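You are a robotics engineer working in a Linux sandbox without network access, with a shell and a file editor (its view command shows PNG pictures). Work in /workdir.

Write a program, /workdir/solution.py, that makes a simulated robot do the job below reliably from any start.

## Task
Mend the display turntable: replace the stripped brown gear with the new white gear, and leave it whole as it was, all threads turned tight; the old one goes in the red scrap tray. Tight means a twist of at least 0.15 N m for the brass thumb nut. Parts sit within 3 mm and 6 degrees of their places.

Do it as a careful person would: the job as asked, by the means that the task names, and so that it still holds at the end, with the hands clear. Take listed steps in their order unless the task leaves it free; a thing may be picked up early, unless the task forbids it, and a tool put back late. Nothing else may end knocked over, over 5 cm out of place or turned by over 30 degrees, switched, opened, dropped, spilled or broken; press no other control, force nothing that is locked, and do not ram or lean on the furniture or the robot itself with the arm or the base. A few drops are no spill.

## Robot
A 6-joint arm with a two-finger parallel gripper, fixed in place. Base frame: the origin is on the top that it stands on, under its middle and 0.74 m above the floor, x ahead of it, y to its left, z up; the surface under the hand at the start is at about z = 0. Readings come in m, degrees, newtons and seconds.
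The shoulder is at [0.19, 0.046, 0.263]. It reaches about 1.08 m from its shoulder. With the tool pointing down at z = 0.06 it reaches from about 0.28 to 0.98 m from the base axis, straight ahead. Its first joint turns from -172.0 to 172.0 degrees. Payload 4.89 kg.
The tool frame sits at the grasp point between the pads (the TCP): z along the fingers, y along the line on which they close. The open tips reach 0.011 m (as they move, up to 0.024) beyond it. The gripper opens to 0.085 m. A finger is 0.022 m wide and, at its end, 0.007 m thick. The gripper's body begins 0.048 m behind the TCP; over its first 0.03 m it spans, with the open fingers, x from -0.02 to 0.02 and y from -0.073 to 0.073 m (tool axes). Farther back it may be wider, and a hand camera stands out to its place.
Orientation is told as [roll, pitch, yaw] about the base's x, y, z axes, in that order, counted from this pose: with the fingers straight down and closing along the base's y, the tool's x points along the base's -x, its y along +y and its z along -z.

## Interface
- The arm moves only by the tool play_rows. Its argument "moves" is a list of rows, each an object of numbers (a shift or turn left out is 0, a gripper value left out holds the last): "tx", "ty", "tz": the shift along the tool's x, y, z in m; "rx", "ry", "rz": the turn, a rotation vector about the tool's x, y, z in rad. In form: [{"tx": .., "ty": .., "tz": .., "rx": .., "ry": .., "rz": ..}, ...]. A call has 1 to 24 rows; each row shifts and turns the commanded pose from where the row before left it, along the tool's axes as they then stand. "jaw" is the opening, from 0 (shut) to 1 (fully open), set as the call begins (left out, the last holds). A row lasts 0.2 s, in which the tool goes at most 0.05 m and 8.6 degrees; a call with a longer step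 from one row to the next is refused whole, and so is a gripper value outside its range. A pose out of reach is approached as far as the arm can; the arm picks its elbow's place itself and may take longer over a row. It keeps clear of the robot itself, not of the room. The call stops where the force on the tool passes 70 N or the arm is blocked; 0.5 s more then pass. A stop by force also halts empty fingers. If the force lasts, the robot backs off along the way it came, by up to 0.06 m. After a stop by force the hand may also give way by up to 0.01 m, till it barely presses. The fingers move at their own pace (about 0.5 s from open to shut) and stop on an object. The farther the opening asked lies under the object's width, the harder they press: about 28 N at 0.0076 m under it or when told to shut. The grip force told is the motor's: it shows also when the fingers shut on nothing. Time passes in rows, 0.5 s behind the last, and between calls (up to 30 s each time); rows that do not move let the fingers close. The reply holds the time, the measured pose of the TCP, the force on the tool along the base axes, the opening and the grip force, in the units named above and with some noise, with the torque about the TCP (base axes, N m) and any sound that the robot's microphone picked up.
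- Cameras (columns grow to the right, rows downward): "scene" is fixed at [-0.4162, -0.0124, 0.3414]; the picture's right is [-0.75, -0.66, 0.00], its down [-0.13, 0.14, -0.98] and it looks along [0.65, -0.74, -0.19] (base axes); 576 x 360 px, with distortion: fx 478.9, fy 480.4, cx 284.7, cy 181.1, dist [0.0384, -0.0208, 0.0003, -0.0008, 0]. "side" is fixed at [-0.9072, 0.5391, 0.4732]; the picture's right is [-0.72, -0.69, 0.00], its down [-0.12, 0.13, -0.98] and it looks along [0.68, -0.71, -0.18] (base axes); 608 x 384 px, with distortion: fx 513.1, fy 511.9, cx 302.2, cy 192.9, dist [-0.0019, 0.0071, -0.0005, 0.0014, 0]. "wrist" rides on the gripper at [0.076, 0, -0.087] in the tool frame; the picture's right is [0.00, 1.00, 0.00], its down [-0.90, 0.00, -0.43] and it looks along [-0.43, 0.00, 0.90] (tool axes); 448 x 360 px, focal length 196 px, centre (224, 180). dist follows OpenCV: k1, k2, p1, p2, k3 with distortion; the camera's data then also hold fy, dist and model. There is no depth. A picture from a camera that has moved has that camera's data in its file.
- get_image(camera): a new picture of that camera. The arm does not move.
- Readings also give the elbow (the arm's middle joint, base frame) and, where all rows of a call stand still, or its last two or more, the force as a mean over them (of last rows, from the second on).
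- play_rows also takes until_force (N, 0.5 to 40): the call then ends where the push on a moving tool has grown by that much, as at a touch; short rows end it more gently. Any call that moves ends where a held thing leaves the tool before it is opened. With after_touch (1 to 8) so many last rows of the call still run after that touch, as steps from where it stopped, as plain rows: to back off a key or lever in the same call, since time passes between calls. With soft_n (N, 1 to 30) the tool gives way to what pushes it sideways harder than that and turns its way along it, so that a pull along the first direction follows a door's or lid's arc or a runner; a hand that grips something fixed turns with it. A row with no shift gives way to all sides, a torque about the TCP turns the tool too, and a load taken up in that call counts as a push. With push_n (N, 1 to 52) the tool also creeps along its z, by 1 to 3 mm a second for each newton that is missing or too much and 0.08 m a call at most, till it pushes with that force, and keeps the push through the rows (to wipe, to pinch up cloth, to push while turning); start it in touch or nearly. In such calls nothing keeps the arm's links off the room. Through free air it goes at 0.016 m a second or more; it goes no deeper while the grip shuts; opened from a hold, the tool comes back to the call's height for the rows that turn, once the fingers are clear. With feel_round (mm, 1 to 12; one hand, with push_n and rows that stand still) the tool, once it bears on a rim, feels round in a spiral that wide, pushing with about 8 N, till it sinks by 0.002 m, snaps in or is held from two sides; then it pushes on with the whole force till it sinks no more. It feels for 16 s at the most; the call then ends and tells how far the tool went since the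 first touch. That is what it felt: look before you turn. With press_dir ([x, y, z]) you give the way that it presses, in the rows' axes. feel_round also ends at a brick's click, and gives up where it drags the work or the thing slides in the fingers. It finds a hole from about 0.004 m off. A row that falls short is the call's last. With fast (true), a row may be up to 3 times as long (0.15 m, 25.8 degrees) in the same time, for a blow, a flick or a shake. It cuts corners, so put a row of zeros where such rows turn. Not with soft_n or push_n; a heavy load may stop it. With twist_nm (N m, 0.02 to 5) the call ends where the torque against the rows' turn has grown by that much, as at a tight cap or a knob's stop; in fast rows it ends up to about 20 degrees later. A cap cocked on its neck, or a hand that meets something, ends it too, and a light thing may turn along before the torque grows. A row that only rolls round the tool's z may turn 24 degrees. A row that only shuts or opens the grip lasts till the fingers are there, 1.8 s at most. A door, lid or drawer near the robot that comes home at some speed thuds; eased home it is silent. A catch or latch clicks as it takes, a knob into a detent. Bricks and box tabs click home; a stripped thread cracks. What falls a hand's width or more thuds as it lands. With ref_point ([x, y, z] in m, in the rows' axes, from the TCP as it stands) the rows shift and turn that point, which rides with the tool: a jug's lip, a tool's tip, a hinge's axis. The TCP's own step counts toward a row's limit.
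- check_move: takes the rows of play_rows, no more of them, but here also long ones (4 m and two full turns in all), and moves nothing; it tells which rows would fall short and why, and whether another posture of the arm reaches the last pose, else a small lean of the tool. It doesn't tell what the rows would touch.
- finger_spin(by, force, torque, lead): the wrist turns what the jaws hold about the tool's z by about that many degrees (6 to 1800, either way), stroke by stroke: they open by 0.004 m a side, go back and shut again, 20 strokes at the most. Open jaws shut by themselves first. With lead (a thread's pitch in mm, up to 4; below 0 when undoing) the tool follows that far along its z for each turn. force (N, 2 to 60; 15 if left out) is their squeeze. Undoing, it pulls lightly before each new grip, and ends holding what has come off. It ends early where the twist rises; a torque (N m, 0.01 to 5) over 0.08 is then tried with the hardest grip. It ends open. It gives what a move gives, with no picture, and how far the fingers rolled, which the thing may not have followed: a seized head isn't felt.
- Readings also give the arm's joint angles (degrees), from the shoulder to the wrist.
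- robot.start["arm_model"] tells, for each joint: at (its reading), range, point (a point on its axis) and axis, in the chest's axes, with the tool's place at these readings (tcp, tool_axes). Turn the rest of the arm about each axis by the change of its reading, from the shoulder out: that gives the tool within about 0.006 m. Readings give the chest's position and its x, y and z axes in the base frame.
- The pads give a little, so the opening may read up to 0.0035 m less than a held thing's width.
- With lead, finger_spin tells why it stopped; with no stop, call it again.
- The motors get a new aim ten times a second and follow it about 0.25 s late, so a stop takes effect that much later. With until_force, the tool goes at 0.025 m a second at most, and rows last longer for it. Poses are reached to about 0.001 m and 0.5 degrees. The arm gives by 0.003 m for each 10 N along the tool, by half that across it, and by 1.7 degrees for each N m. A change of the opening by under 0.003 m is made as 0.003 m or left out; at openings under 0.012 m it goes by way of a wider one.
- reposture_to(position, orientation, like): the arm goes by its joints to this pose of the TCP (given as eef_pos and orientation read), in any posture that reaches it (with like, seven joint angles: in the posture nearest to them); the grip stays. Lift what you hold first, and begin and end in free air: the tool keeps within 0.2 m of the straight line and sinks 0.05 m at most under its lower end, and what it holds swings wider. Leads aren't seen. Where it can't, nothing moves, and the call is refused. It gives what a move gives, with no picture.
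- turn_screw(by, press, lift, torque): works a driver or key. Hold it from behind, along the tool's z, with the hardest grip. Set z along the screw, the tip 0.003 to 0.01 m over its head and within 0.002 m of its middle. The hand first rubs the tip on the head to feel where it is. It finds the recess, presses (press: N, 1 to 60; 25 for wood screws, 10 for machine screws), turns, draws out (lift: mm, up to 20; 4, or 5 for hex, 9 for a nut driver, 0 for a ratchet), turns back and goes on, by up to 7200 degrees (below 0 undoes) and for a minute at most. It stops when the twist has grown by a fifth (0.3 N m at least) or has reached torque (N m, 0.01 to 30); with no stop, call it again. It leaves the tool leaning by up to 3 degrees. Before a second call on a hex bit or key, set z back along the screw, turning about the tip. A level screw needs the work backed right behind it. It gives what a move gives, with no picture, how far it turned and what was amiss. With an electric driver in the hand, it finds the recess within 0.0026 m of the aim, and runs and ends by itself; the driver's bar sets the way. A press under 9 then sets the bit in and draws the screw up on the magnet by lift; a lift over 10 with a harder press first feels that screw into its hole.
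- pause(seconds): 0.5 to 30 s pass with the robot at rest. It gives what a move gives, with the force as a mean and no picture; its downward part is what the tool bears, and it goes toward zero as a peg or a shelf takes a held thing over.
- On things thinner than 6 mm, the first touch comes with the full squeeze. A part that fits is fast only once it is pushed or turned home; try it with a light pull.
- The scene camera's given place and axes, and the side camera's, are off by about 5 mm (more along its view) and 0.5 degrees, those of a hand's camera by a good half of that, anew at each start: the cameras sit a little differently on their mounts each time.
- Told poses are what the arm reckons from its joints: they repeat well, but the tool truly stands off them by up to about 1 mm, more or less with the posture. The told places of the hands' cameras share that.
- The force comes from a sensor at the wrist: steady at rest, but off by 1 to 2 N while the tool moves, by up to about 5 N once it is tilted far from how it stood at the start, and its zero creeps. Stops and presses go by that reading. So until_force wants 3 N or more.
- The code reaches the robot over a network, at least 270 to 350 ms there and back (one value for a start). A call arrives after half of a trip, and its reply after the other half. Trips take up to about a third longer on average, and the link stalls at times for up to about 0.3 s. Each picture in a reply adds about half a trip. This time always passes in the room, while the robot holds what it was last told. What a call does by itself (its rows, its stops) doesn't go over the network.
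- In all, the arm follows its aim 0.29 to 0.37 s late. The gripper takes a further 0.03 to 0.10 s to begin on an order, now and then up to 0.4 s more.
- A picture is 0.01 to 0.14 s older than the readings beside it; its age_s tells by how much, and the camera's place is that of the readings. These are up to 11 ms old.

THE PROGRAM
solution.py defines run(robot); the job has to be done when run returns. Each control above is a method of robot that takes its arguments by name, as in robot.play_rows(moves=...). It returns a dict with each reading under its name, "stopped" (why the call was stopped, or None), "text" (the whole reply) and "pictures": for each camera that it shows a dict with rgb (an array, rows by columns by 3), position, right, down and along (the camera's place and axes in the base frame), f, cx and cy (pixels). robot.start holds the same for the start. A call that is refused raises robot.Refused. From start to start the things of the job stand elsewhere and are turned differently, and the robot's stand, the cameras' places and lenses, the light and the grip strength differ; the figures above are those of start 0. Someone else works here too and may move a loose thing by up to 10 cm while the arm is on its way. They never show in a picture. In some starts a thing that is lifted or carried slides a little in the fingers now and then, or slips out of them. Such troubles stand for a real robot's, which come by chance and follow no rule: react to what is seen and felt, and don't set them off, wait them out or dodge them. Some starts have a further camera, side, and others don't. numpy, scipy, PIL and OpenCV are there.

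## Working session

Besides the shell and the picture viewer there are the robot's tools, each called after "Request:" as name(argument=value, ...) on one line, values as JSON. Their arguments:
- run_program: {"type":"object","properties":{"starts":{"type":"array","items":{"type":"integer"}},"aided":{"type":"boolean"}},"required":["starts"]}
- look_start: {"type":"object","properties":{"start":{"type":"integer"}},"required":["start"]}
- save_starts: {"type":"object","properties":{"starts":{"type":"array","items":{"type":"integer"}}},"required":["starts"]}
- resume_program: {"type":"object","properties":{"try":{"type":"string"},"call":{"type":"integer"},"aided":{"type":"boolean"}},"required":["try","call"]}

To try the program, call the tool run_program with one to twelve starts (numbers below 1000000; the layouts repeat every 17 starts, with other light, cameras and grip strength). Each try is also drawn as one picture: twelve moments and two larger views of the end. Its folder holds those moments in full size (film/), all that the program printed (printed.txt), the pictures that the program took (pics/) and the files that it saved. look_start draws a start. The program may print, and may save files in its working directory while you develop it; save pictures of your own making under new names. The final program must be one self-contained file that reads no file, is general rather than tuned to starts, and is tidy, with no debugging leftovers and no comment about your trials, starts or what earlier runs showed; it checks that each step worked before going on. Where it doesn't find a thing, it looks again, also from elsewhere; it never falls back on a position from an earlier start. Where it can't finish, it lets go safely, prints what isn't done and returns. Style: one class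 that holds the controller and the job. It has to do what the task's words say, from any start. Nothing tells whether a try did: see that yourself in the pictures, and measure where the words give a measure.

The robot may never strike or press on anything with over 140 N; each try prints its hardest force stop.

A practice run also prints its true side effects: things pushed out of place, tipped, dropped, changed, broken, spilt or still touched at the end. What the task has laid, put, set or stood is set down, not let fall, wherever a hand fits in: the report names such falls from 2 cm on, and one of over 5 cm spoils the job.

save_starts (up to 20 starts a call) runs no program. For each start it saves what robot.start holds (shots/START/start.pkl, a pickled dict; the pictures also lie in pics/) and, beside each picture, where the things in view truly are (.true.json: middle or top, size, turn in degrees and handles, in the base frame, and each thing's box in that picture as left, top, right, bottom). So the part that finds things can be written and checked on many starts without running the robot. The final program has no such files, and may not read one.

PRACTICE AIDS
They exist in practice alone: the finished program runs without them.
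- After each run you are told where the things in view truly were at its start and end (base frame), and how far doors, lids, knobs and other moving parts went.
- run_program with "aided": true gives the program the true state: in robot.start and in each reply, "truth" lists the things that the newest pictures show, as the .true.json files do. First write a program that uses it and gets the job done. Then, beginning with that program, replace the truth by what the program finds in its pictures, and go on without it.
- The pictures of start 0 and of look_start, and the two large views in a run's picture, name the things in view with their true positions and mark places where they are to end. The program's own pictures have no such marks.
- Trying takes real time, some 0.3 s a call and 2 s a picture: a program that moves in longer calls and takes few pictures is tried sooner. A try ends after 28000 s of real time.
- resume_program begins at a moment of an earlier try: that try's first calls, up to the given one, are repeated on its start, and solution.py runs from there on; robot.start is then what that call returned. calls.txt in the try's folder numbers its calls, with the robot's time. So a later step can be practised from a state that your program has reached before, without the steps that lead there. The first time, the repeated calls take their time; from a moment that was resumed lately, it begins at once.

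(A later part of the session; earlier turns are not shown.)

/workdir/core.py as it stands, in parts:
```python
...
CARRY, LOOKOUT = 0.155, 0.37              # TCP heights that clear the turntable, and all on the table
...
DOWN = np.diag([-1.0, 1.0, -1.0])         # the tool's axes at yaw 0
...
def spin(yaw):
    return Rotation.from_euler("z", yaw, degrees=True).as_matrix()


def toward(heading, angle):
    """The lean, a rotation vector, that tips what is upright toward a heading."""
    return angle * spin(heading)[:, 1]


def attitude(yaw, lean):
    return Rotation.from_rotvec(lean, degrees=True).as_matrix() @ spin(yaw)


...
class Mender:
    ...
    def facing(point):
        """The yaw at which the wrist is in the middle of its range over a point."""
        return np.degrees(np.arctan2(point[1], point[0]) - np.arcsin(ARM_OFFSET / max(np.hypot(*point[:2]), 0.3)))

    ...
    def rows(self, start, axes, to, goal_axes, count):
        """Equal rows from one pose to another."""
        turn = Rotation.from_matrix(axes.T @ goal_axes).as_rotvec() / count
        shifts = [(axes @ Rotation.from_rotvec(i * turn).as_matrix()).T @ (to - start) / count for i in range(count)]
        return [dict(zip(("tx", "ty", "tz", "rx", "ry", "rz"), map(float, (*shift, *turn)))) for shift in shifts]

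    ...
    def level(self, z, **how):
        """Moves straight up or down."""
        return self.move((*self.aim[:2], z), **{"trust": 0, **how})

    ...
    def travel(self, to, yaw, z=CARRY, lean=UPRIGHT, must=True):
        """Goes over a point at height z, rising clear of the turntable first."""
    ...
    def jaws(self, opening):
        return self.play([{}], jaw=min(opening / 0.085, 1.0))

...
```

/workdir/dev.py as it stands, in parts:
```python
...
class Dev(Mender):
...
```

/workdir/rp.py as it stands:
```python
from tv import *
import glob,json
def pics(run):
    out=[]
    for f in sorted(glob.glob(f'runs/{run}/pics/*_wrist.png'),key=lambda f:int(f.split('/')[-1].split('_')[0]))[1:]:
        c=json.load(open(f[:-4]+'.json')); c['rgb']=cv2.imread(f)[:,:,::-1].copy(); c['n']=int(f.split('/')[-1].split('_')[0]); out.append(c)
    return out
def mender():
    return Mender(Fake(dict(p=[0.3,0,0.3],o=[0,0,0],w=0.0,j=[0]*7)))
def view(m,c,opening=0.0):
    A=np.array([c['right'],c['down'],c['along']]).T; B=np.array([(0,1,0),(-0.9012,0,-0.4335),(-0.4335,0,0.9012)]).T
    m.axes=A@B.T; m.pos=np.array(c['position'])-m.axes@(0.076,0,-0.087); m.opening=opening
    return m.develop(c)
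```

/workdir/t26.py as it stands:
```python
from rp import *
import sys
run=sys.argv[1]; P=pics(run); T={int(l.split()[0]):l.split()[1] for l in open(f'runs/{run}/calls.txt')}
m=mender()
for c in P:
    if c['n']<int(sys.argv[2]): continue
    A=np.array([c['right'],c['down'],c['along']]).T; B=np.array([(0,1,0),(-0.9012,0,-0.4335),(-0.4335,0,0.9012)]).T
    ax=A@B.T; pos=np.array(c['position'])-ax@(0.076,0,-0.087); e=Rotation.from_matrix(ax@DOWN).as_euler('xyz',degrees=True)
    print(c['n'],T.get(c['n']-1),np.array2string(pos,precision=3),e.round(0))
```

View /workdir/tmp/m.png

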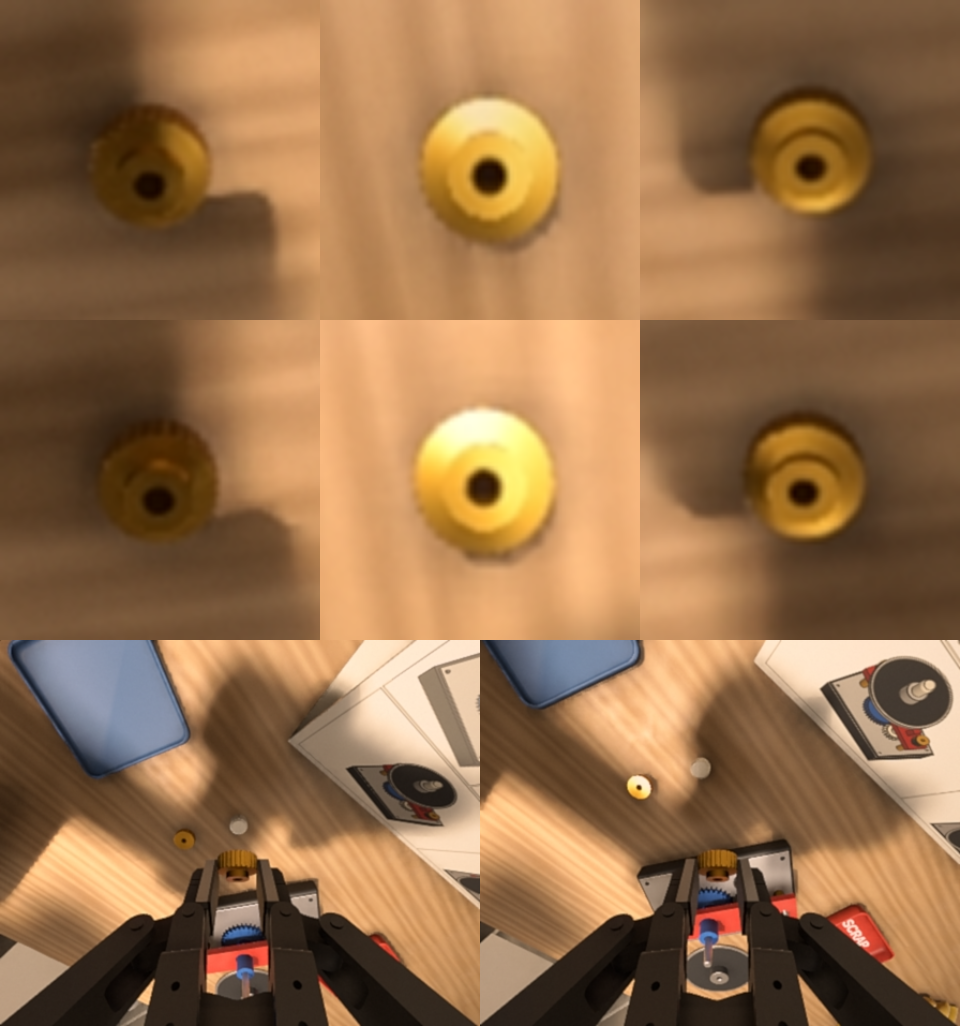

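```bash
cd /workdir; cat > exp6.py <<'E'

# ======== experiment: map the reach ========
import re
def experiment(s):
    f=open('reach.txt','w'); side=np.sign(s.robot.start['pictures']['scene']['along'][1])
    scene=s.robot.start["pictures"]["scene"]
    mid=scene["position"]+np.array(scene["along"])*(0.15-scene["position"][2])/scene["along"][2]; mid=mid[:2]*min(1,0.6/np.linalg.norm(mid[:2]))
    s.jaws(0); s.level(LOOKOUT,must=False); s.travel(mid,s.facing(mid),LOOKOUT,must=False); a0=np.degrees(np.arctan2(mid[1],mid[0]))
    print('mid',mid,a0,s.reply['joint angles'],file=f)
    def check(poses):
        ps=[(s.aim,s.aim_axes)]+poses
        return s.robot.check_move(moves=[s.rows(*a,*b,1)[0] for a,b in zip(ps,ps[1:])])['text']
    for r in (0.36,0.42,0.5,0.58,0.66,0.74,0.82,0.9):
        for z in (0.02,0.08,0.155,0.37):
            az=np.r_[a0,np.linspace(-70,-114,23)] if a0<-30 else np.r_[a0,np.linspace(0,-66,23)]
            pts=[np.append(r*spin(a)[:2,0],z) for a in az]
            t=check([(p,spin(s.facing(p))@DOWN) for p in pts]); m=re.search(r'row (\d+)',t)
            k=int(m[1])-1 if m and 'short by' in t else None
            print('A',r,z,None if k is None else (round(az[k]),pts[k][:2].round(2).tolist(),round(s.facing(pts[k]))),'|',t[:260].replace('\n',' '),file=f,flush=True)
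    for az in (a0+15,a0-12):
      for r in (0.38,0.46,0.54,0.62,0.7,0.78,0.86):
        for dy in (0,45,-45,90,-90,135,-135):
            for ang in (55,-35):
                p=r*spin(az)[:2,0]; yaw=s.facing(p)+dy; R=attitude(yaw,toward(yaw,ang))@DOWN
                t=check([(np.append(p,CARRY),R),(np.append(p,0.02),R)])
                print('B',round(az),r,dy,ang,'short by' not in t,'|',t[:220].replace('\n',' '),file=f,flush=True)
Dev.run=experiment
E
cat core.py dev.py exp6.py > solution.py; python3 t26.py 035_start190 0 | tail -12;  python3 t26.py 035_start176 0 | tail -32 | head -16
```

```text
18 23.5 [ 0.134 -0.607  0.25 ] [  0.   0. 178.]
20 27.8 [ 0.158 -0.614  0.145] [ -0.   0. 178.]
23 35.5 [ 0.165 -0.663  0.145] [ -0.   0. -93.]
25 39.5 [ 0.195 -0.613  0.145] [ 0.  0. -3.]
29 46.6 [ 0.169 -0.596  0.155] [   0.   -0. -104.]
41 63.1 [ 0.337 -0.639  0.155] [  -0.    0. -104.]
53 85.6 [ 0.088 -0.775  0.154] [   0.    0. -104.]
56 92.2 [ 0.168 -0.595  0.155] [   0.    0. -104.]
74 132.3 [ 0.183 -0.539  0.155] [  -0.    0. -104.]
156 318.8 [ 0.321 -0.713  0.155] [  -0.    0. -104.]
165 338.5 [ 0.147 -0.682  0.155] [   0.    0. -104.]
298 None [ 0.351 -0.563  0.154] [  -0.    0. -104.]
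312 583.9 [-0.011 -0.624  0.154] [   0.    0. -117.]
341 638.5 [ 0.01  -0.785  0.154] [  0.   0. -39.]
343 640.3 [ 0.24  -0.539  0.155] [  -0.    0. -117.]
358 674.6 [ 0.228 -0.56   0.155] [  -0.    0. -117.]
368 695.6 [ 0.351 -0.736  0.22 ] [0. 0. 8.]
378 730.5 [ 0.326 -0.227  0.155] [ -0.   0. -57.]
382 736.8 [ 0.315 -0.234  0.1  ] [  0.   0. -72.]
389 748.9 [ 0.228 -0.56   0.154] [   0.    0. -117.]
405 789.6 [ 0.057 -0.823  0.155] [  0.   0. -39.]
407 795.8 [ 0.057 -0.823  0.155] [  0.   0. -39.]
414 817.5 [ 0.238 -0.538  0.155] [   0.    0. -117.]
432 873.0 [-0.038 -0.681  0.156] [  -0.    0. -116.]
435 882.9 [-0.039 -0.679  0.1  ] [  -0.   -0. -117.]
443 907.2 [ 0.21  -0.596  0.155] [  -0.    0. -117.]
538 1072.1 [ 0.009 -0.619  0.155] [   0.    0. -116.]
541 1075.8 [ 0.008 -0.618  0.1  ] [  -0.    0. -116.]
```

Request:
run_program(starts=[66,190,176,191], aided=true)

```text
start 66: the program ran to its end; ended at 88 s after 231 calls; force stops 0; side effects: none; picture: runs/036_start66/film.png
truly, at the start (base frame, m): turntable base middle [0.209, -0.512, 0.054], turned -30.0 degrees; large blue gear middle [0.195, -0.503, 0.053], turned -30.0 degrees; new white gear middle [0.333, -0.217, 0.014], turned 133.0 degrees; red gear bridge middle [0.209, -0.512, 0.061], turned -30.0 degrees; turntable platter middle [0.195, -0.503, 0.087], turned -30.0 degrees; brass thumb nut middle [0.145, -0.474, 0.066], turned -30.0 degrees; brass thumb nut middle [0.273, -0.549, 0.066], turned -30.0 degrees; white spindle cap middle [0.195, -0.503, 0.106], turned -30.0 degrees; stripped brown gear middle [0.24, -0.528, 0.039], turned -30.0 degrees; red scrap tray top [0.27, -0.72, 0.004], turned -94.0 degrees; blue spares tray middle [0.303, -0.194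, 0.006], turned -113.0 degrees; blue t-shirt middle [0.287, 0.058, 0.046], its own corners (two of the hem, then the upper outer ends) [[0.293, 0.085, 0.046], [0.195, 0.046, 0.001], [0.272, 0.084, 0.001], [0.353, -0.057, 0.001]], the middle of its top edge [0.277, 0.027, 0.008], 12% lying open
truly, at the end (base frame, m): turntable base middle [0.209, -0.512, 0.054], turned -30.0 degrees; large blue gear middle [0.195, -0.503, 0.053], turned -30.0 degrees; new white gear middle [0.333, -0.217, 0.014], turned 133.0 degrees; red gear bridge middle [0.209, -0.512, 0.061], turned -30.0 degrees; turntable platter middle [0.195, -0.503, 0.087], turned -30.0 degrees; brass thumb nut middle [0.145, -0.474, 0.066], turned -30.0 degrees; brass thumb nut middle [0.273, -0.549, 0.066], turned -30.0 degrees; white spindle cap middle [0.195, -0.503, 0.106], turned -30.0 degrees; stripped brown gear middle [0.24, -0.528, 0.039], turned -30.0 degrees; red scrap tray top [0.27, -0.72, 0.004], turned -94.0 degrees; turntable leaflet middle [0.537, -0.527, 0.133], turned -80.0 degrees; blue spares tray middle [0.303, -0.194, 0.006], turned -113.0 degrees
finished t=6

start 190: the program ran to its end; ended at 82 s after 231 calls; force stops 0; side effects: none; picture: runs/036_start190/film.png
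truly, at the start (base frame, m): turntable base middle [0.164, -0.613, 0.054], turned -104.0 degrees; large blue gear middle [0.167, -0.597, 0.053], turned -104.0 degrees; new white gear middle [0.292, -0.392, 0.014], turned -102.0 degrees; red gear bridge middle [0.164, -0.613, 0.061], turned -104.0 degrees; turntable platter middle [0.167, -0.597, 0.087], turned -104.0 degrees; brass thumb nut middle [0.181, -0.541, 0.066], turned -104.0 degrees; brass thumb nut middle [0.146, -0.685, 0.066], turned -104.0 degrees; white spindle cap middle [0.167, -0.597, 0.106], turned -104.0 degrees; stripped brown gear middle [0.157, -0.647, 0.039], turned -104.0 degrees; red scrap tray top [0.271, -0.904, 0.004], turned -103.0 degrees; blue spares tray middle [0.307, -0.372, 0.006], turned -83.0 degrees; turntable leaflet middle [0.531, -0.638, 0.133], turned -101.0 degrees
truly, at the end (base frame, m): turntable base middle [0.164, -0.613, 0.054], turned -104.0 degrees; large blue gear middle [0.167, -0.597, 0.053], turned -104.0 degrees; new white gear middle [0.292, -0.392, 0.014], turned -102.0 degrees; red gear bridge middle [0.164, -0.613, 0.061], turned -104.0 degrees; turntable platter middle [0.167, -0.597, 0.087], turned -104.0 degrees; brass thumb nut middle [0.181, -0.541, 0.066], turned -104.0 degrees; brass thumb nut middle [0.146, -0.685, 0.066], turned -104.0 degrees; white spindle cap middle [0.167, -0.597, 0.106], turned -104.0 degrees; stripped brown gear middle [0.157, -0.647, 0.039], turned -104.0 degrees; red scrap tray top [0.271, -0.904, 0.004], turned -103.0 degrees; blue spares tray middle [0.307, -0.372, 0.006], turned -83.0 degrees; turntable leaflet middle [0.531, -0.638, 0.133], turned -101.0 degrees
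finished t=6

start 176: the program ran to its end; ended at 82 s after 231 calls; force stops 0; side effects: none; picture: runs/036_start176/film.png
truly, at the start (base frame, m): turntable base middle [0.245, -0.533, 0.054], turned -117.0 degrees; large blue gear middle [0.252, -0.519, 0.053], turned -117.0 degrees; new white gear middle [0.296, -0.178, 0.014], turned -167.0 degrees; red gear bridge middle [0.245, -0.533, 0.061], turned -117.0 degrees; turntable platter middle [0.252, -0.519, 0.087], turned -117.0 degrees; brass thumb nut middle [0.279, -0.468, 0.066], turned -117.0 degrees; brass thumb nut middle [0.211, -0.599, 0.066], turned -117.0 degrees; white spindle cap middle [0.252, -0.519, 0.106], turned -117.0 degrees; red scrap tray top [0.293, -0.746, 0.004], turned -89.0 degrees; blue spares tray middle [0.304, -0.217, 0.006], turned -109.0 degrees
truly, at the end (base frame, m): turntable base middle [0.245, -0.533, 0.054], turned -117.0 degrees; large blue gear middle [0.252, -0.519, 0.053], turned -117.0 degrees; new white gear middle [0.296, -0.178, 0.014], turned -167.0 degrees; red gear bridge middle [0.245, -0.533, 0.061], turned -117.0 degrees; turntable platter middle [0.252, -0.519, 0.087], turned -117.0 degrees; brass thumb nut middle [0.279, -0.468, 0.066], turned -117.0 degrees; brass thumb nut middle [0.211, -0.599, 0.066], turned -117.0 degrees; white spindle cap middle [0.252, -0.519, 0.106], turned -117.0 degrees; red scrap tray top [0.293, -0.746, 0.004], turned -89.0 degrees; turntable leaflet middle [0.533, -0.53, 0.133], turned -81.0 degrees; blue spares tray middle [0.304, -0.217, 0.006], turned -109.0 degrees
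finished t=6

start 191: the program ran to its end; ended at 80 s after 231 calls; force stops 0; side effects: none; picture: runs/036_start191/film.png
truly, at the start (base frame, m): turntable base middle [0.659, 0.209, 0.054], turned -2.0 degrees; large blue gear middle [0.643, 0.209, 0.053], turned -2.0 degrees; new white gear middle [0.35, 0.331, 0.014], turned -92.0 degrees; red gear bridge middle [0.659, 0.209, 0.061], turned -2.0 degrees; turntable platter middle [0.643, 0.209, 0.087], turned -2.0 degrees; brass thumb nut middle [0.585, 0.211, 0.066], turned -2.0 degrees; brass thumb nut middle [0.733, 0.206, 0.066], turned -2.0 degrees; white spindle cap middle [0.643, 0.209, 0.106], turned -2.0 degrees; stripped brown gear middle [0.694, 0.209, 0.039], turned -2.0 degrees; red scrap tray top [0.868, 0.306, 0.004], turned 10.0 degrees; blue spares tray middle [0.375, 0.309, 0.006], turned 7.0 degrees
truly, at the end (base frame, m): turntable base middle [0.659, 0.209, 0.054], turned -2.0 degrees; large blue gear middle [0.643, 0.209, 0.053], turned -2.0 degrees; new white gear middle [0.35, 0.331, 0.014], turned -92.0 degrees; red gear bridge middle [0.659, 0.209, 0.061], turned -2.0 degrees; turntable platter middle [0.643, 0.209, 0.087], turned -2.0 degrees; brass thumb nut middle [0.585, 0.211, 0.066], turned -2.0 degrees; brass thumb nut middle [0.733, 0.206, 0.066], turned -2.0 degrees; white spindle cap middle [0.643, 0.209, 0.106], turned -2.0 degrees; stripped brown gear middle [0.694, 0.209, 0.039], turned -2.0 degrees; red scrap tray top [0.868, 0.306, 0.004], turned 10.0 degrees; turntable leaflet middle [0.599, 0.52, 0.133], turned 6.0 degrees; blue spares tray middle [0.375, 0.309, 0.006], turned 7.0 degrees
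finished t=4
```

```bash
cd /workdir && cat runs/036_start66/reach.txt | head -150
```

```text
mid [ 0.25846679 -0.41278652] -57.94720924333535 [-81.4, -6.2, 0.0, 106.9, 100.4, 90.0, -0.4]
A 0.36 0.02 (-76, [0.09, -0.35], -108) | would fall short: row 5, 6, 7, 8, 9, 10, 11, 12, 13, 14, 15, 16, 17, 18, 19, 20, 21, 22, 23, 24 (row 5: the arm would meet the robot's body; short by 0.013 m and 2.0 degrees; no clear posture reaches the last pose from here)
A 0.36 0.08 (-76, [0.09, -0.35], -108) | would fall short: row 5, 6, 7, 8, 9, 10, 11, 12, 13, 14, 15, 16, 17, 18, 19, 20, 21, 22, 23, 24 (row 5: the arm would meet the robot's body; short by 0.014 m and 2.0 degrees; no clear posture reaches the last pose from here)
A 0.36 0.155 (-76, [0.09, -0.35], -108) | would fall short: row 5, 6, 7, 8, 9, 10, 11, 12, 13, 14, 15, 16, 17, 18, 19, 20, 21, 22, 23, 24 (row 5: the arm would meet the robot's body; short by 0.007 m and 1.0 degrees; no clear posture reaches the last pose from here; it does with the tool turned by [-6
A 0.36 0.37 (-78, [0.07, -0.35], -110) | would fall short: row 6, 7, 8, 9, 10, 11, 12, 13, 14, 15, 16, 17, 18, 19, 20, 21, 22, 23, 24 (row 6: the arm would meet the robot's body; short by 0.014 m and 2.0 degrees; no clear posture reaches the last pose from here; it does with the tool turned by [-6.0,
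A 0.42 0.02 (-84, [0.04, -0.42], -111) | would fall short: row 9, 10, 11, 12, 13, 14, 15, 16, 17, 18, 19, 20, 21, 22, 23, 24 (row 9: the arm would meet the robot's body; short by 0.017 m and 2.0 degrees; no clear posture reaches the last pose from here)
A 0.42 0.08 (-86, [0.03, -0.42], -113) | would fall short: row 10, 11, 12, 13, 14, 15, 16, 17, 18, 19, 20, 21, 22, 23, 24 (row 10: the arm would meet the robot's body; short by 0.011 m and 2.0 degrees; no clear posture reaches the last pose from here)
A 0.42 0.155 (-84, [0.04, -0.42], -111) | would fall short: row 9, 10, 11, 12, 13, 14, 15, 16, 17, 18, 19, 20, 21, 22, 23, 24 (row 9: the arm would meet the robot's body; short by 0.016 m and 2.0 degrees; no clear posture reaches the last pose from here; it does with the tool turned by [-23.0, -19.0, 
A 0.42 0.37 (-82, [0.06, -0.42], -109) | would fall short: row 8, 9, 10, 11, 12, 13, 14, 15, 16, 17, 18, 19, 20, 21, 22, 23, 24 (row 8: the arm would meet the robot's body; short by 0.017 m and 2.0 degrees; no clear posture reaches the last pose from here; it does with the tool turned by [-23.0, -19.
A 0.5 0.02 (-90, [0.0, -0.5], -112) | would fall short: row 12, 13, 14, 15, 16, 17, 18, 19, 20, 21, 22, 23, 24 (row 12: the arm would meet the robot's body; short by 0.005 m and 1.0 degrees; no clear posture reaches the last pose from here)
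A 0.5 0.08 (-88, [0.02, -0.5], -110) | would fall short: row 11, 12, 13, 14, 15, 16, 17, 18, 19, 20, 21, 22, 23, 24 (row 11: the arm would meet the robot's body; short by 0.017 m and 2.0 degrees; no clear posture reaches the last pose from here)
A 0.5 0.155 (-92, [-0.02, -0.5], -114) | would fall short: row 13, 14, 15, 16, 17, 18, 19, 20, 21, 22, 23, 24 (row 13: the arm would meet the robot's body; short by 0.003 m and 0.0 degrees; no clear posture reaches the last pose from here)
A 0.5 0.37 (-94, [-0.03, -0.5], -116) | would fall short: row 14, 15, 16, 17, 18, 19, 20, 21, 22, 23, 24 (row 14: the arm would meet the robot's body; short by 0.013 m and 2.0 degrees; no clear posture reaches the last pose from here)
A 0.58 0.02 (-98, [-0.08, -0.57], -117) | would fall short: row 16, 17, 18, 19, 20, 21, 22, 23, 24 (row 16: the arm would meet the robot's body; short by 0.011 m and 1.0 degrees; no clear posture reaches the last pose from here; it does with the tool turned by [20.0, 22.0, 0.0] degrees about the base 
A 0.58 0.08 (-94, [-0.04, -0.58], -113) | would fall short: row 14, 15, 16, 17, 18, 19, 20, 21, 22, 23, 24 (row 14: the arm would meet the robot's body; short by 0.011 m and 1.0 degrees; no clear posture reaches the last pose from here)
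A 0.58 0.155 (-90, [0.0, -0.58], -109) | would fall short: row 12, 13, 14, 15, 16, 17, 18, 19, 20, 21, 22, 23, 24 (row 12: the arm would meet the robot's body; short by 0.004 m and 0.0 degrees; no clear posture reaches the last pose from here)
A 0.58 0.37 (-96, [-0.06, -0.58], -115) | would fall short: row 15, 16, 17, 18, 19, 20, 21, 22, 23, 24 (row 15: the arm would meet the robot's body; short by 0.006 m and 1.0 degrees; no clear posture reaches the last pose from here)
A 0.66 0.02 (-108, [-0.2, -0.63], -125) | would fall short: row 21, 22, 23, 24 (row 21: the arm would meet the robot's body; short by 0.01 m and 1.0 degrees; no clear posture reaches the last pose from here; it does with the tool turned by [10.0, 11.0, 0.0] degrees about the base axes)
A 0.66 0.08 (-100, [-0.11, -0.65], -117) | would fall short: row 17, 18, 19, 20, 21, 22, 23, 24 (row 17: the arm would meet the robot's body; short by 0.007 m and 1.0 degrees; no clear posture reaches the last pose from here; it does with the tool turned by [20.0, 23.0, 0.0] degrees about the base axes
A 0.66 0.155 (-98, [-0.09, -0.65], -115) | would fall short: row 16, 17, 18, 19, 20, 21, 22, 23, 24 (row 16: the arm would meet the robot's body; short by 0.023 m and 2.0 degrees; no clear posture reaches the last pose from here; it does with the tool turned by [30.0, 2.0, 0.0] degrees about the base a
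A 0.66 0.37 (-94, [-0.05, -0.66], -111) | would fall short: row 14, 15, 16, 17, 18, 19, 20, 21, 22, 23, 24 (row 14: the arm would meet the robot's body; short by 0.02 m and 2.0 degrees; no clear posture reaches the last pose from here)
A 0.74 0.02 None | every row is in reach
A 0.74 0.08 None | every row is in reach
A 0.74 0.155 (-106, [-0.2, -0.71], -121) | would fall short: row 20, 21, 22, 23, 24 (row 20: the arm would meet the robot's body; short by 0.02 m and 2.0 degrees; no clear posture reaches the last pose from here; it does with the tool turned by [15.0, 2.0, 0.0] degrees about the base axes)
A 0.74 0.37 (-100, [-0.13, -0.73], -115) | would fall short: row 17, 18, 19, 20, 21, 22, 23, 24 (row 17: the arm would meet the robot's body; short by 0.018 m and 1.0 degrees; no clear posture reaches the last pose from here)
A 0.82 0.02 None | every row is in reach
A 0.82 0.08 None | every row is in reach
A 0.82 0.155 None | every row is in reach
A 0.82 0.37 None | every row is in reach
A 0.9 0.02 None | every row is in reach
A 0.9 0.08 None | every row is in reach
A 0.9 0.155 (-108, [-0.28, -0.86], -120) | would fall short: row 21, 22, 23, 24 (row 21: joint 3 at its end (1 is at the shoulder); short by 0.011 m and 1.0 degrees; no clear posture reaches the last pose from here; it does with the tool turned by [-30.0, -5.0, 0.0] degrees about the base axes)
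A 0.9 0.37 (-58, [0.48, -0.76], -70) | would fall short: row 1, 2, 3, 4, 5, 6, 7, 8, 9, 10, 11, 12, 13, 14, 15, 16, 17, 18, 19, 20, 21, 22, 23, 24 (row 1: joint 3 at its end (1 is at the shoulder); short by 0.019 m and 1.0 degrees; no clear posture reaches the last pose from here)
B -43 0.38 0 55 True | every row is in reach
B -43 0.38 0 -35 False | would fall short: row 1, 2 (row 1: the arm would meet the robot's body; short by 0.043 m and 6.0 degrees; no clear posture reaches the last pose from here; it does with the tool turned by [13.0, -5.0, 6.0] degrees about 
B -43 0.38 45 55 True | every row is in reach
B -43 0.38 45 -35 False | would fall short: row 1, 2 (row 1: the arm would meet the robot's body; short by 0.04 m and 10.0 degrees; another posture of the arm reaches the last pose)
B -43 0.38 -45 55 True | every row is in reach
B -43 0.38 -45 -35 True | every row is in reach
B -43 0.38 90 55 True | every row is in reach
B -43 0.38 90 -35 True | every row is in reach
B -43 0.38 -90 55 False | would fall short: row 1, 2 (row 1: the arm would meet the robot's body; short by 0.024 m and 8.0 degrees; no clear posture reaches the last pose from here; it does with the tool turned by [8.0, 3.0, 12.0] degrees about t
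B -43 0.38 -90 -35 True | every row is in reach
B -43 0.38 135 55 True | every row is in reach
B -43 0.38 135 -35 True | every row is in reach
B -43 0.38 -135 55 False | would fall short: row 1, 2 (row 1: the arm would meet the robot's body; short by 0.049 m and 25.0 degrees; no clear posture reaches the last pose from here; it does with the tool turned by [7.0, 13.0, 0.0] degrees about 
B -43 0.38 -135 -35 True | every row is in reach
B -43 0.46 0 55 True | every row is in reach
B -43 0.46 0 -35 False | would fall short: row 2 (row 2: the arm would meet the robot's body; short by 0.013 m and 0.0 degrees; no clear posture reaches the last pose from here; it does with the tool turned by [-5.0, 11.0, -9.0] degrees about th
B -43 0.46 45 55 True | every row is in reach
B -43 0.46 45 -35 True | every row is in reach
B -43 0.46 -45 55 True | every row is in reach
B -43 0.46 -45 -35 True | every row is in reach
B -43 0.46 90 55 True | every row is in reach
B -43 0.46 90 -35 True | every row is in reach
B -43 0.46 -90 55 True | every row is in reach
B -43 0.46 -90 -35 True | every row is in reach
B -43 0.46 135 55 True | every row is in reach
B -43 0.46 135 -35 True | every row is in reach
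B -43 0.46 -135 55 False | would fall short: row 1, 2 (row 1: the arm would meet the robot's body; short by 0.018 m and 9.0 degrees; no clear posture reaches the last pose from here; it does with the tool turned by [8.0, -3.0, 12.0] degrees about 
B -43 0.46 -135 -35 True | every row is in reach
B -43 0.54 0 55 True | every row is in reach
B -43 0.54 0 -35 True | every row is in reach
B -43 0.54 45 55 True | every row is in reach
B -43 0.54 45 -35 True | every row is in reach
B -43 0.54 -45 55 True | every row is in reach
B -43 0.54 -45 -35 True | every row is in reach
B -43 0.54 90 55 True | every row is in reach
B -43 0.54 90 -35 True | every row is in reach
B -43 0.54 -90 55 True | every row is in reach
B -43 0.54 -90 -35 True | every row is in reach
B -43 0.54 135 55 True | every row is in reach
B -43 0.54 135 -35 True | every row is in reach
B -43 0.54 -135 55 False | would fall short: row 2 (row 2: the arm would meet the robot's body; short by 0.06 m and 0.0 degrees; no clear posture reaches the last pose from here; it does with the tool turned by [8.0, -3.0, 12.0] degrees about the 
B -43 0.54 -135 -35 True | every row is in reach
B -43 0.62 0 55 True | every row is in reach
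B -43 0.62 0 -35 True | every row is in reach
B -43 0.62 45 55 True | every row is in reach
B -43 0.62 45 -35 True | every row is in reach
B -43 0.62 -45 55 True | every row is in reach
B -43 0.62 -45 -35 True | every row is in reach
B -43 0.62 90 55 True | every row is in reach
B -43 0.62 90 -35 True | every row is in reach
B -43 0.62 -90 55 True | every row is in reach
B -43 0.62 -90 -35 True | every row is in reach
B -43 0.62 135 55 True | every row is in reach
B -43 0.62 135 -35 True | every row is in reach
B -43 0.62 -135 55 True | every row is in reach
B -43 0.62 -135 -35 True | every row is in reach
B -43 0.7 0 55 True | every row is in reach
B -43 0.7 0 -35 True | every row is in reach
B -43 0.7 45 55 True | every row is in reach
B -43 0.7 45 -35 True | every row is in reach
B -43 0.7 -45 55 True | every row is in reach
B -43 0.7 -45 -35 True | every row is in reach
B -43 0.7 90 55 True | every row is in reach
B -43 0.7 90 -35 True | every row is in reach
B -43 0.7 -90 55 True | every row is in reach
B -43 0.7 -90 -35 True | every row is in reach
B -43 0.7 135 55 True | every row is in reach
B -43 0.7 135 -35 True | every row is in reach
B -43 0.7 -135 55 True | every row is in reach
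B -43 0.7 -135 -35 True | every row is in reach
B -43 0.78 0 55 False | would fall short: row 1, 2 (row 1: joint 3 at its end (1 is at the shoulder); short by 0.047 m and 7.0 degrees; no clear posture reaches the last pose from here; it does with the tool turned by [-11.0, -22.0, -17.0] degr
B -43 0.78 0 -35 True | every row is in reach
B -43 0.78 45 55 False | would fall short: row 1, 2 (row 1: joint 3 at its end (1 is at the shoulder); short by 0.023 m and 5.0 degrees; no clear posture reaches the last pose from here; it does with the tool turned by [-17.0, 4.0, 25.0] degrees
B -43 0.78 45 -35 True | every row is in reach
B -43 0.78 -45 55 True | every row is in reach
B -43 0.78 -45 -35 True | every row is in reach
B -43 0.78 90 55 True | every row is in reach
B -43 0.78 90 -35 True | every row is in reach
B -43 0.78 -90 55 True | every row is in reach
B -43 0.78 -90 -35 True | every row is in reach
B -43 0.78 135 55 True | every row is in reach
B -43 0.78 135 -35 True | every row is in reach
B -43 0.78 -135 55 True | every row is in reach
B -43 0.78 -135 -35 True | every row is in reach
B -43 0.86 0 55 False | would fall short: row 1, 2 (row 1: joint 3 at its end (1 is at the shoulder); short by 0.116 m and 15.0 degrees; no clear posture reaches the last pose from here)
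B -43 0.86 0 -35 True | every row is in reach
B -43 0.86 45 55 False | would fall short: row 1, 2 (row 1: joint 3 at its end (1 is at the shoulder); short by 0.1 m and 19.0 degrees; no clear posture reaches the last pose from here)
B -43 0.86 45 -35 True | every row is in reach
B -43 0.86 -45 55 False | would fall short: row 1, 2 (row 1: joint 3 at its end (1 is at the shoulder); short by 0.061 m and 8.0 degrees; no clear posture reaches the last pose from here; it does with the tool turned by [-3.0, -17.0, -25.0] degre
B -43 0.86 -45 -35 True | every row is in reach
B -43 0.86 90 55 True | every row is in reach
B -43 0.86 90 -35 True | every row is in reach
B -43 0.86 -90 55 True | every row is in reach
B -43 0.86 -90 -35 True | every row is in reach
B -43 0.86 135 55 True | every row is in reach
B -43 0.86 135 -35 True | every row is in reach
B -43 0.86 -135 55 True | every row is in reach
B -43 0.86 -135 -35 False | would fall short: row 1, 2 (row 1: joint 3 at its end (1 is at the shoulder); short by 0.026 m and 6.0 degrees; no clear posture reaches the last pose from here; it does with the tool turned by [-6.0, -29.0, 0.0] degrees
B -70 0.38 0 55 True | every row is in reach
B -70 0.38 0 -35 False | would fall short: row 1, 2 (row 1: the arm would meet the robot's body; short by 0.027 m and 4.0 degrees; no clear posture reaches the last pose from here; it does with the tool turned by [12.0, 7.0, -6.0] degrees about 
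B -70 0.38 45 55 True | every row is in reach
B -70 0.38 45 -35 False | would fall short: row 1, 2 (row 1: the arm would meet the robot's body; short by 0.023 m and 4.0 degrees; no clear posture reaches the last pose from here; it does with the tool turned by [-14.0, 20.0, -17.0] degrees abo
B -70 0.38 -45 55 False | would fall short: row 1, 2 (row 1: the arm would meet the robot's body; short by 0.026 m and 8.0 degrees; no clear posture reaches the last pose from here; it does with the tool turned by [7.0, 5.0, 12.0] degrees about t
B -70 0.38 -45 -35 True | every row is in reach
B -70 0.38 90 55 True | every row is in reach
B -70 0.38 90 -35 False | would fall short: row 1, 2 (row 1: the arm would meet the robot's body; short by 0.094 m and 28.0 degrees; no clear posture reaches the last pose from here; it does with the tool turned by [5.0, 30.0, 0.0] degrees about 
B -70 0.38 -90 55 False | would fall short: row 1, 2 (row 1: the arm would meet the robot's body; short by 0.115 m and 53.0 degrees; no clear posture reaches the last pose from here; it does with the tool turned by [-5.0, -30.0, 0.0] degrees abou
B -70 0.38 -90 -35 True | every row is in reach
B -70 0.38 135 55 False | would fall short: row 2 (row 2: the arm would meet the robot's body; short by 0.049 m and 0.0 degrees; no clear posture reaches the last pose from here; it does with the tool turned by [7.0, 5.0, -12.0] degrees about the
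B -70 0.38 135 -35 False | would fall short: row 1, 2 (row 1: the arm would meet the robot's body; short by 0.095 m and 45.0 degrees; no clear posture reaches the last pose from here; it does with the tool turned by [1.0, 14.0, 6.0] degrees about 
B -70 0.38 -135 55 False | would fall short: row 1, 2 (row 1: the arm would meet the robot's body; short by 0.153 m and 94.0 degrees; no clear posture reaches the last pose from here)
B -70 0.38 -135 -35 True | every row is in reach
B -70 0.46 0 55 True | every row is in reach
B -70 0.46 0 -35 False | would fall short: row 2 (row 2: the arm would meet the robot's body; short by 0.013 m and 0.0 degrees; no clear posture reaches the last pose from here; it does with the tool turned by [11.0, 8.0, -6.0] degrees about the
B -70 0.46 45 55 True | every row is in reach
B -70 0.46 45 -35 False | would fall short: row 1, 2 (row 1: the arm would meet the robot's body; short by 0.035 m and 7.0 degrees; no clear posture reaches the last pose from here; it does with the tool turned by [2.0, 13.0, -6.0] degrees about 
B -70 0.46 -45 55 True | every row is in reach
```

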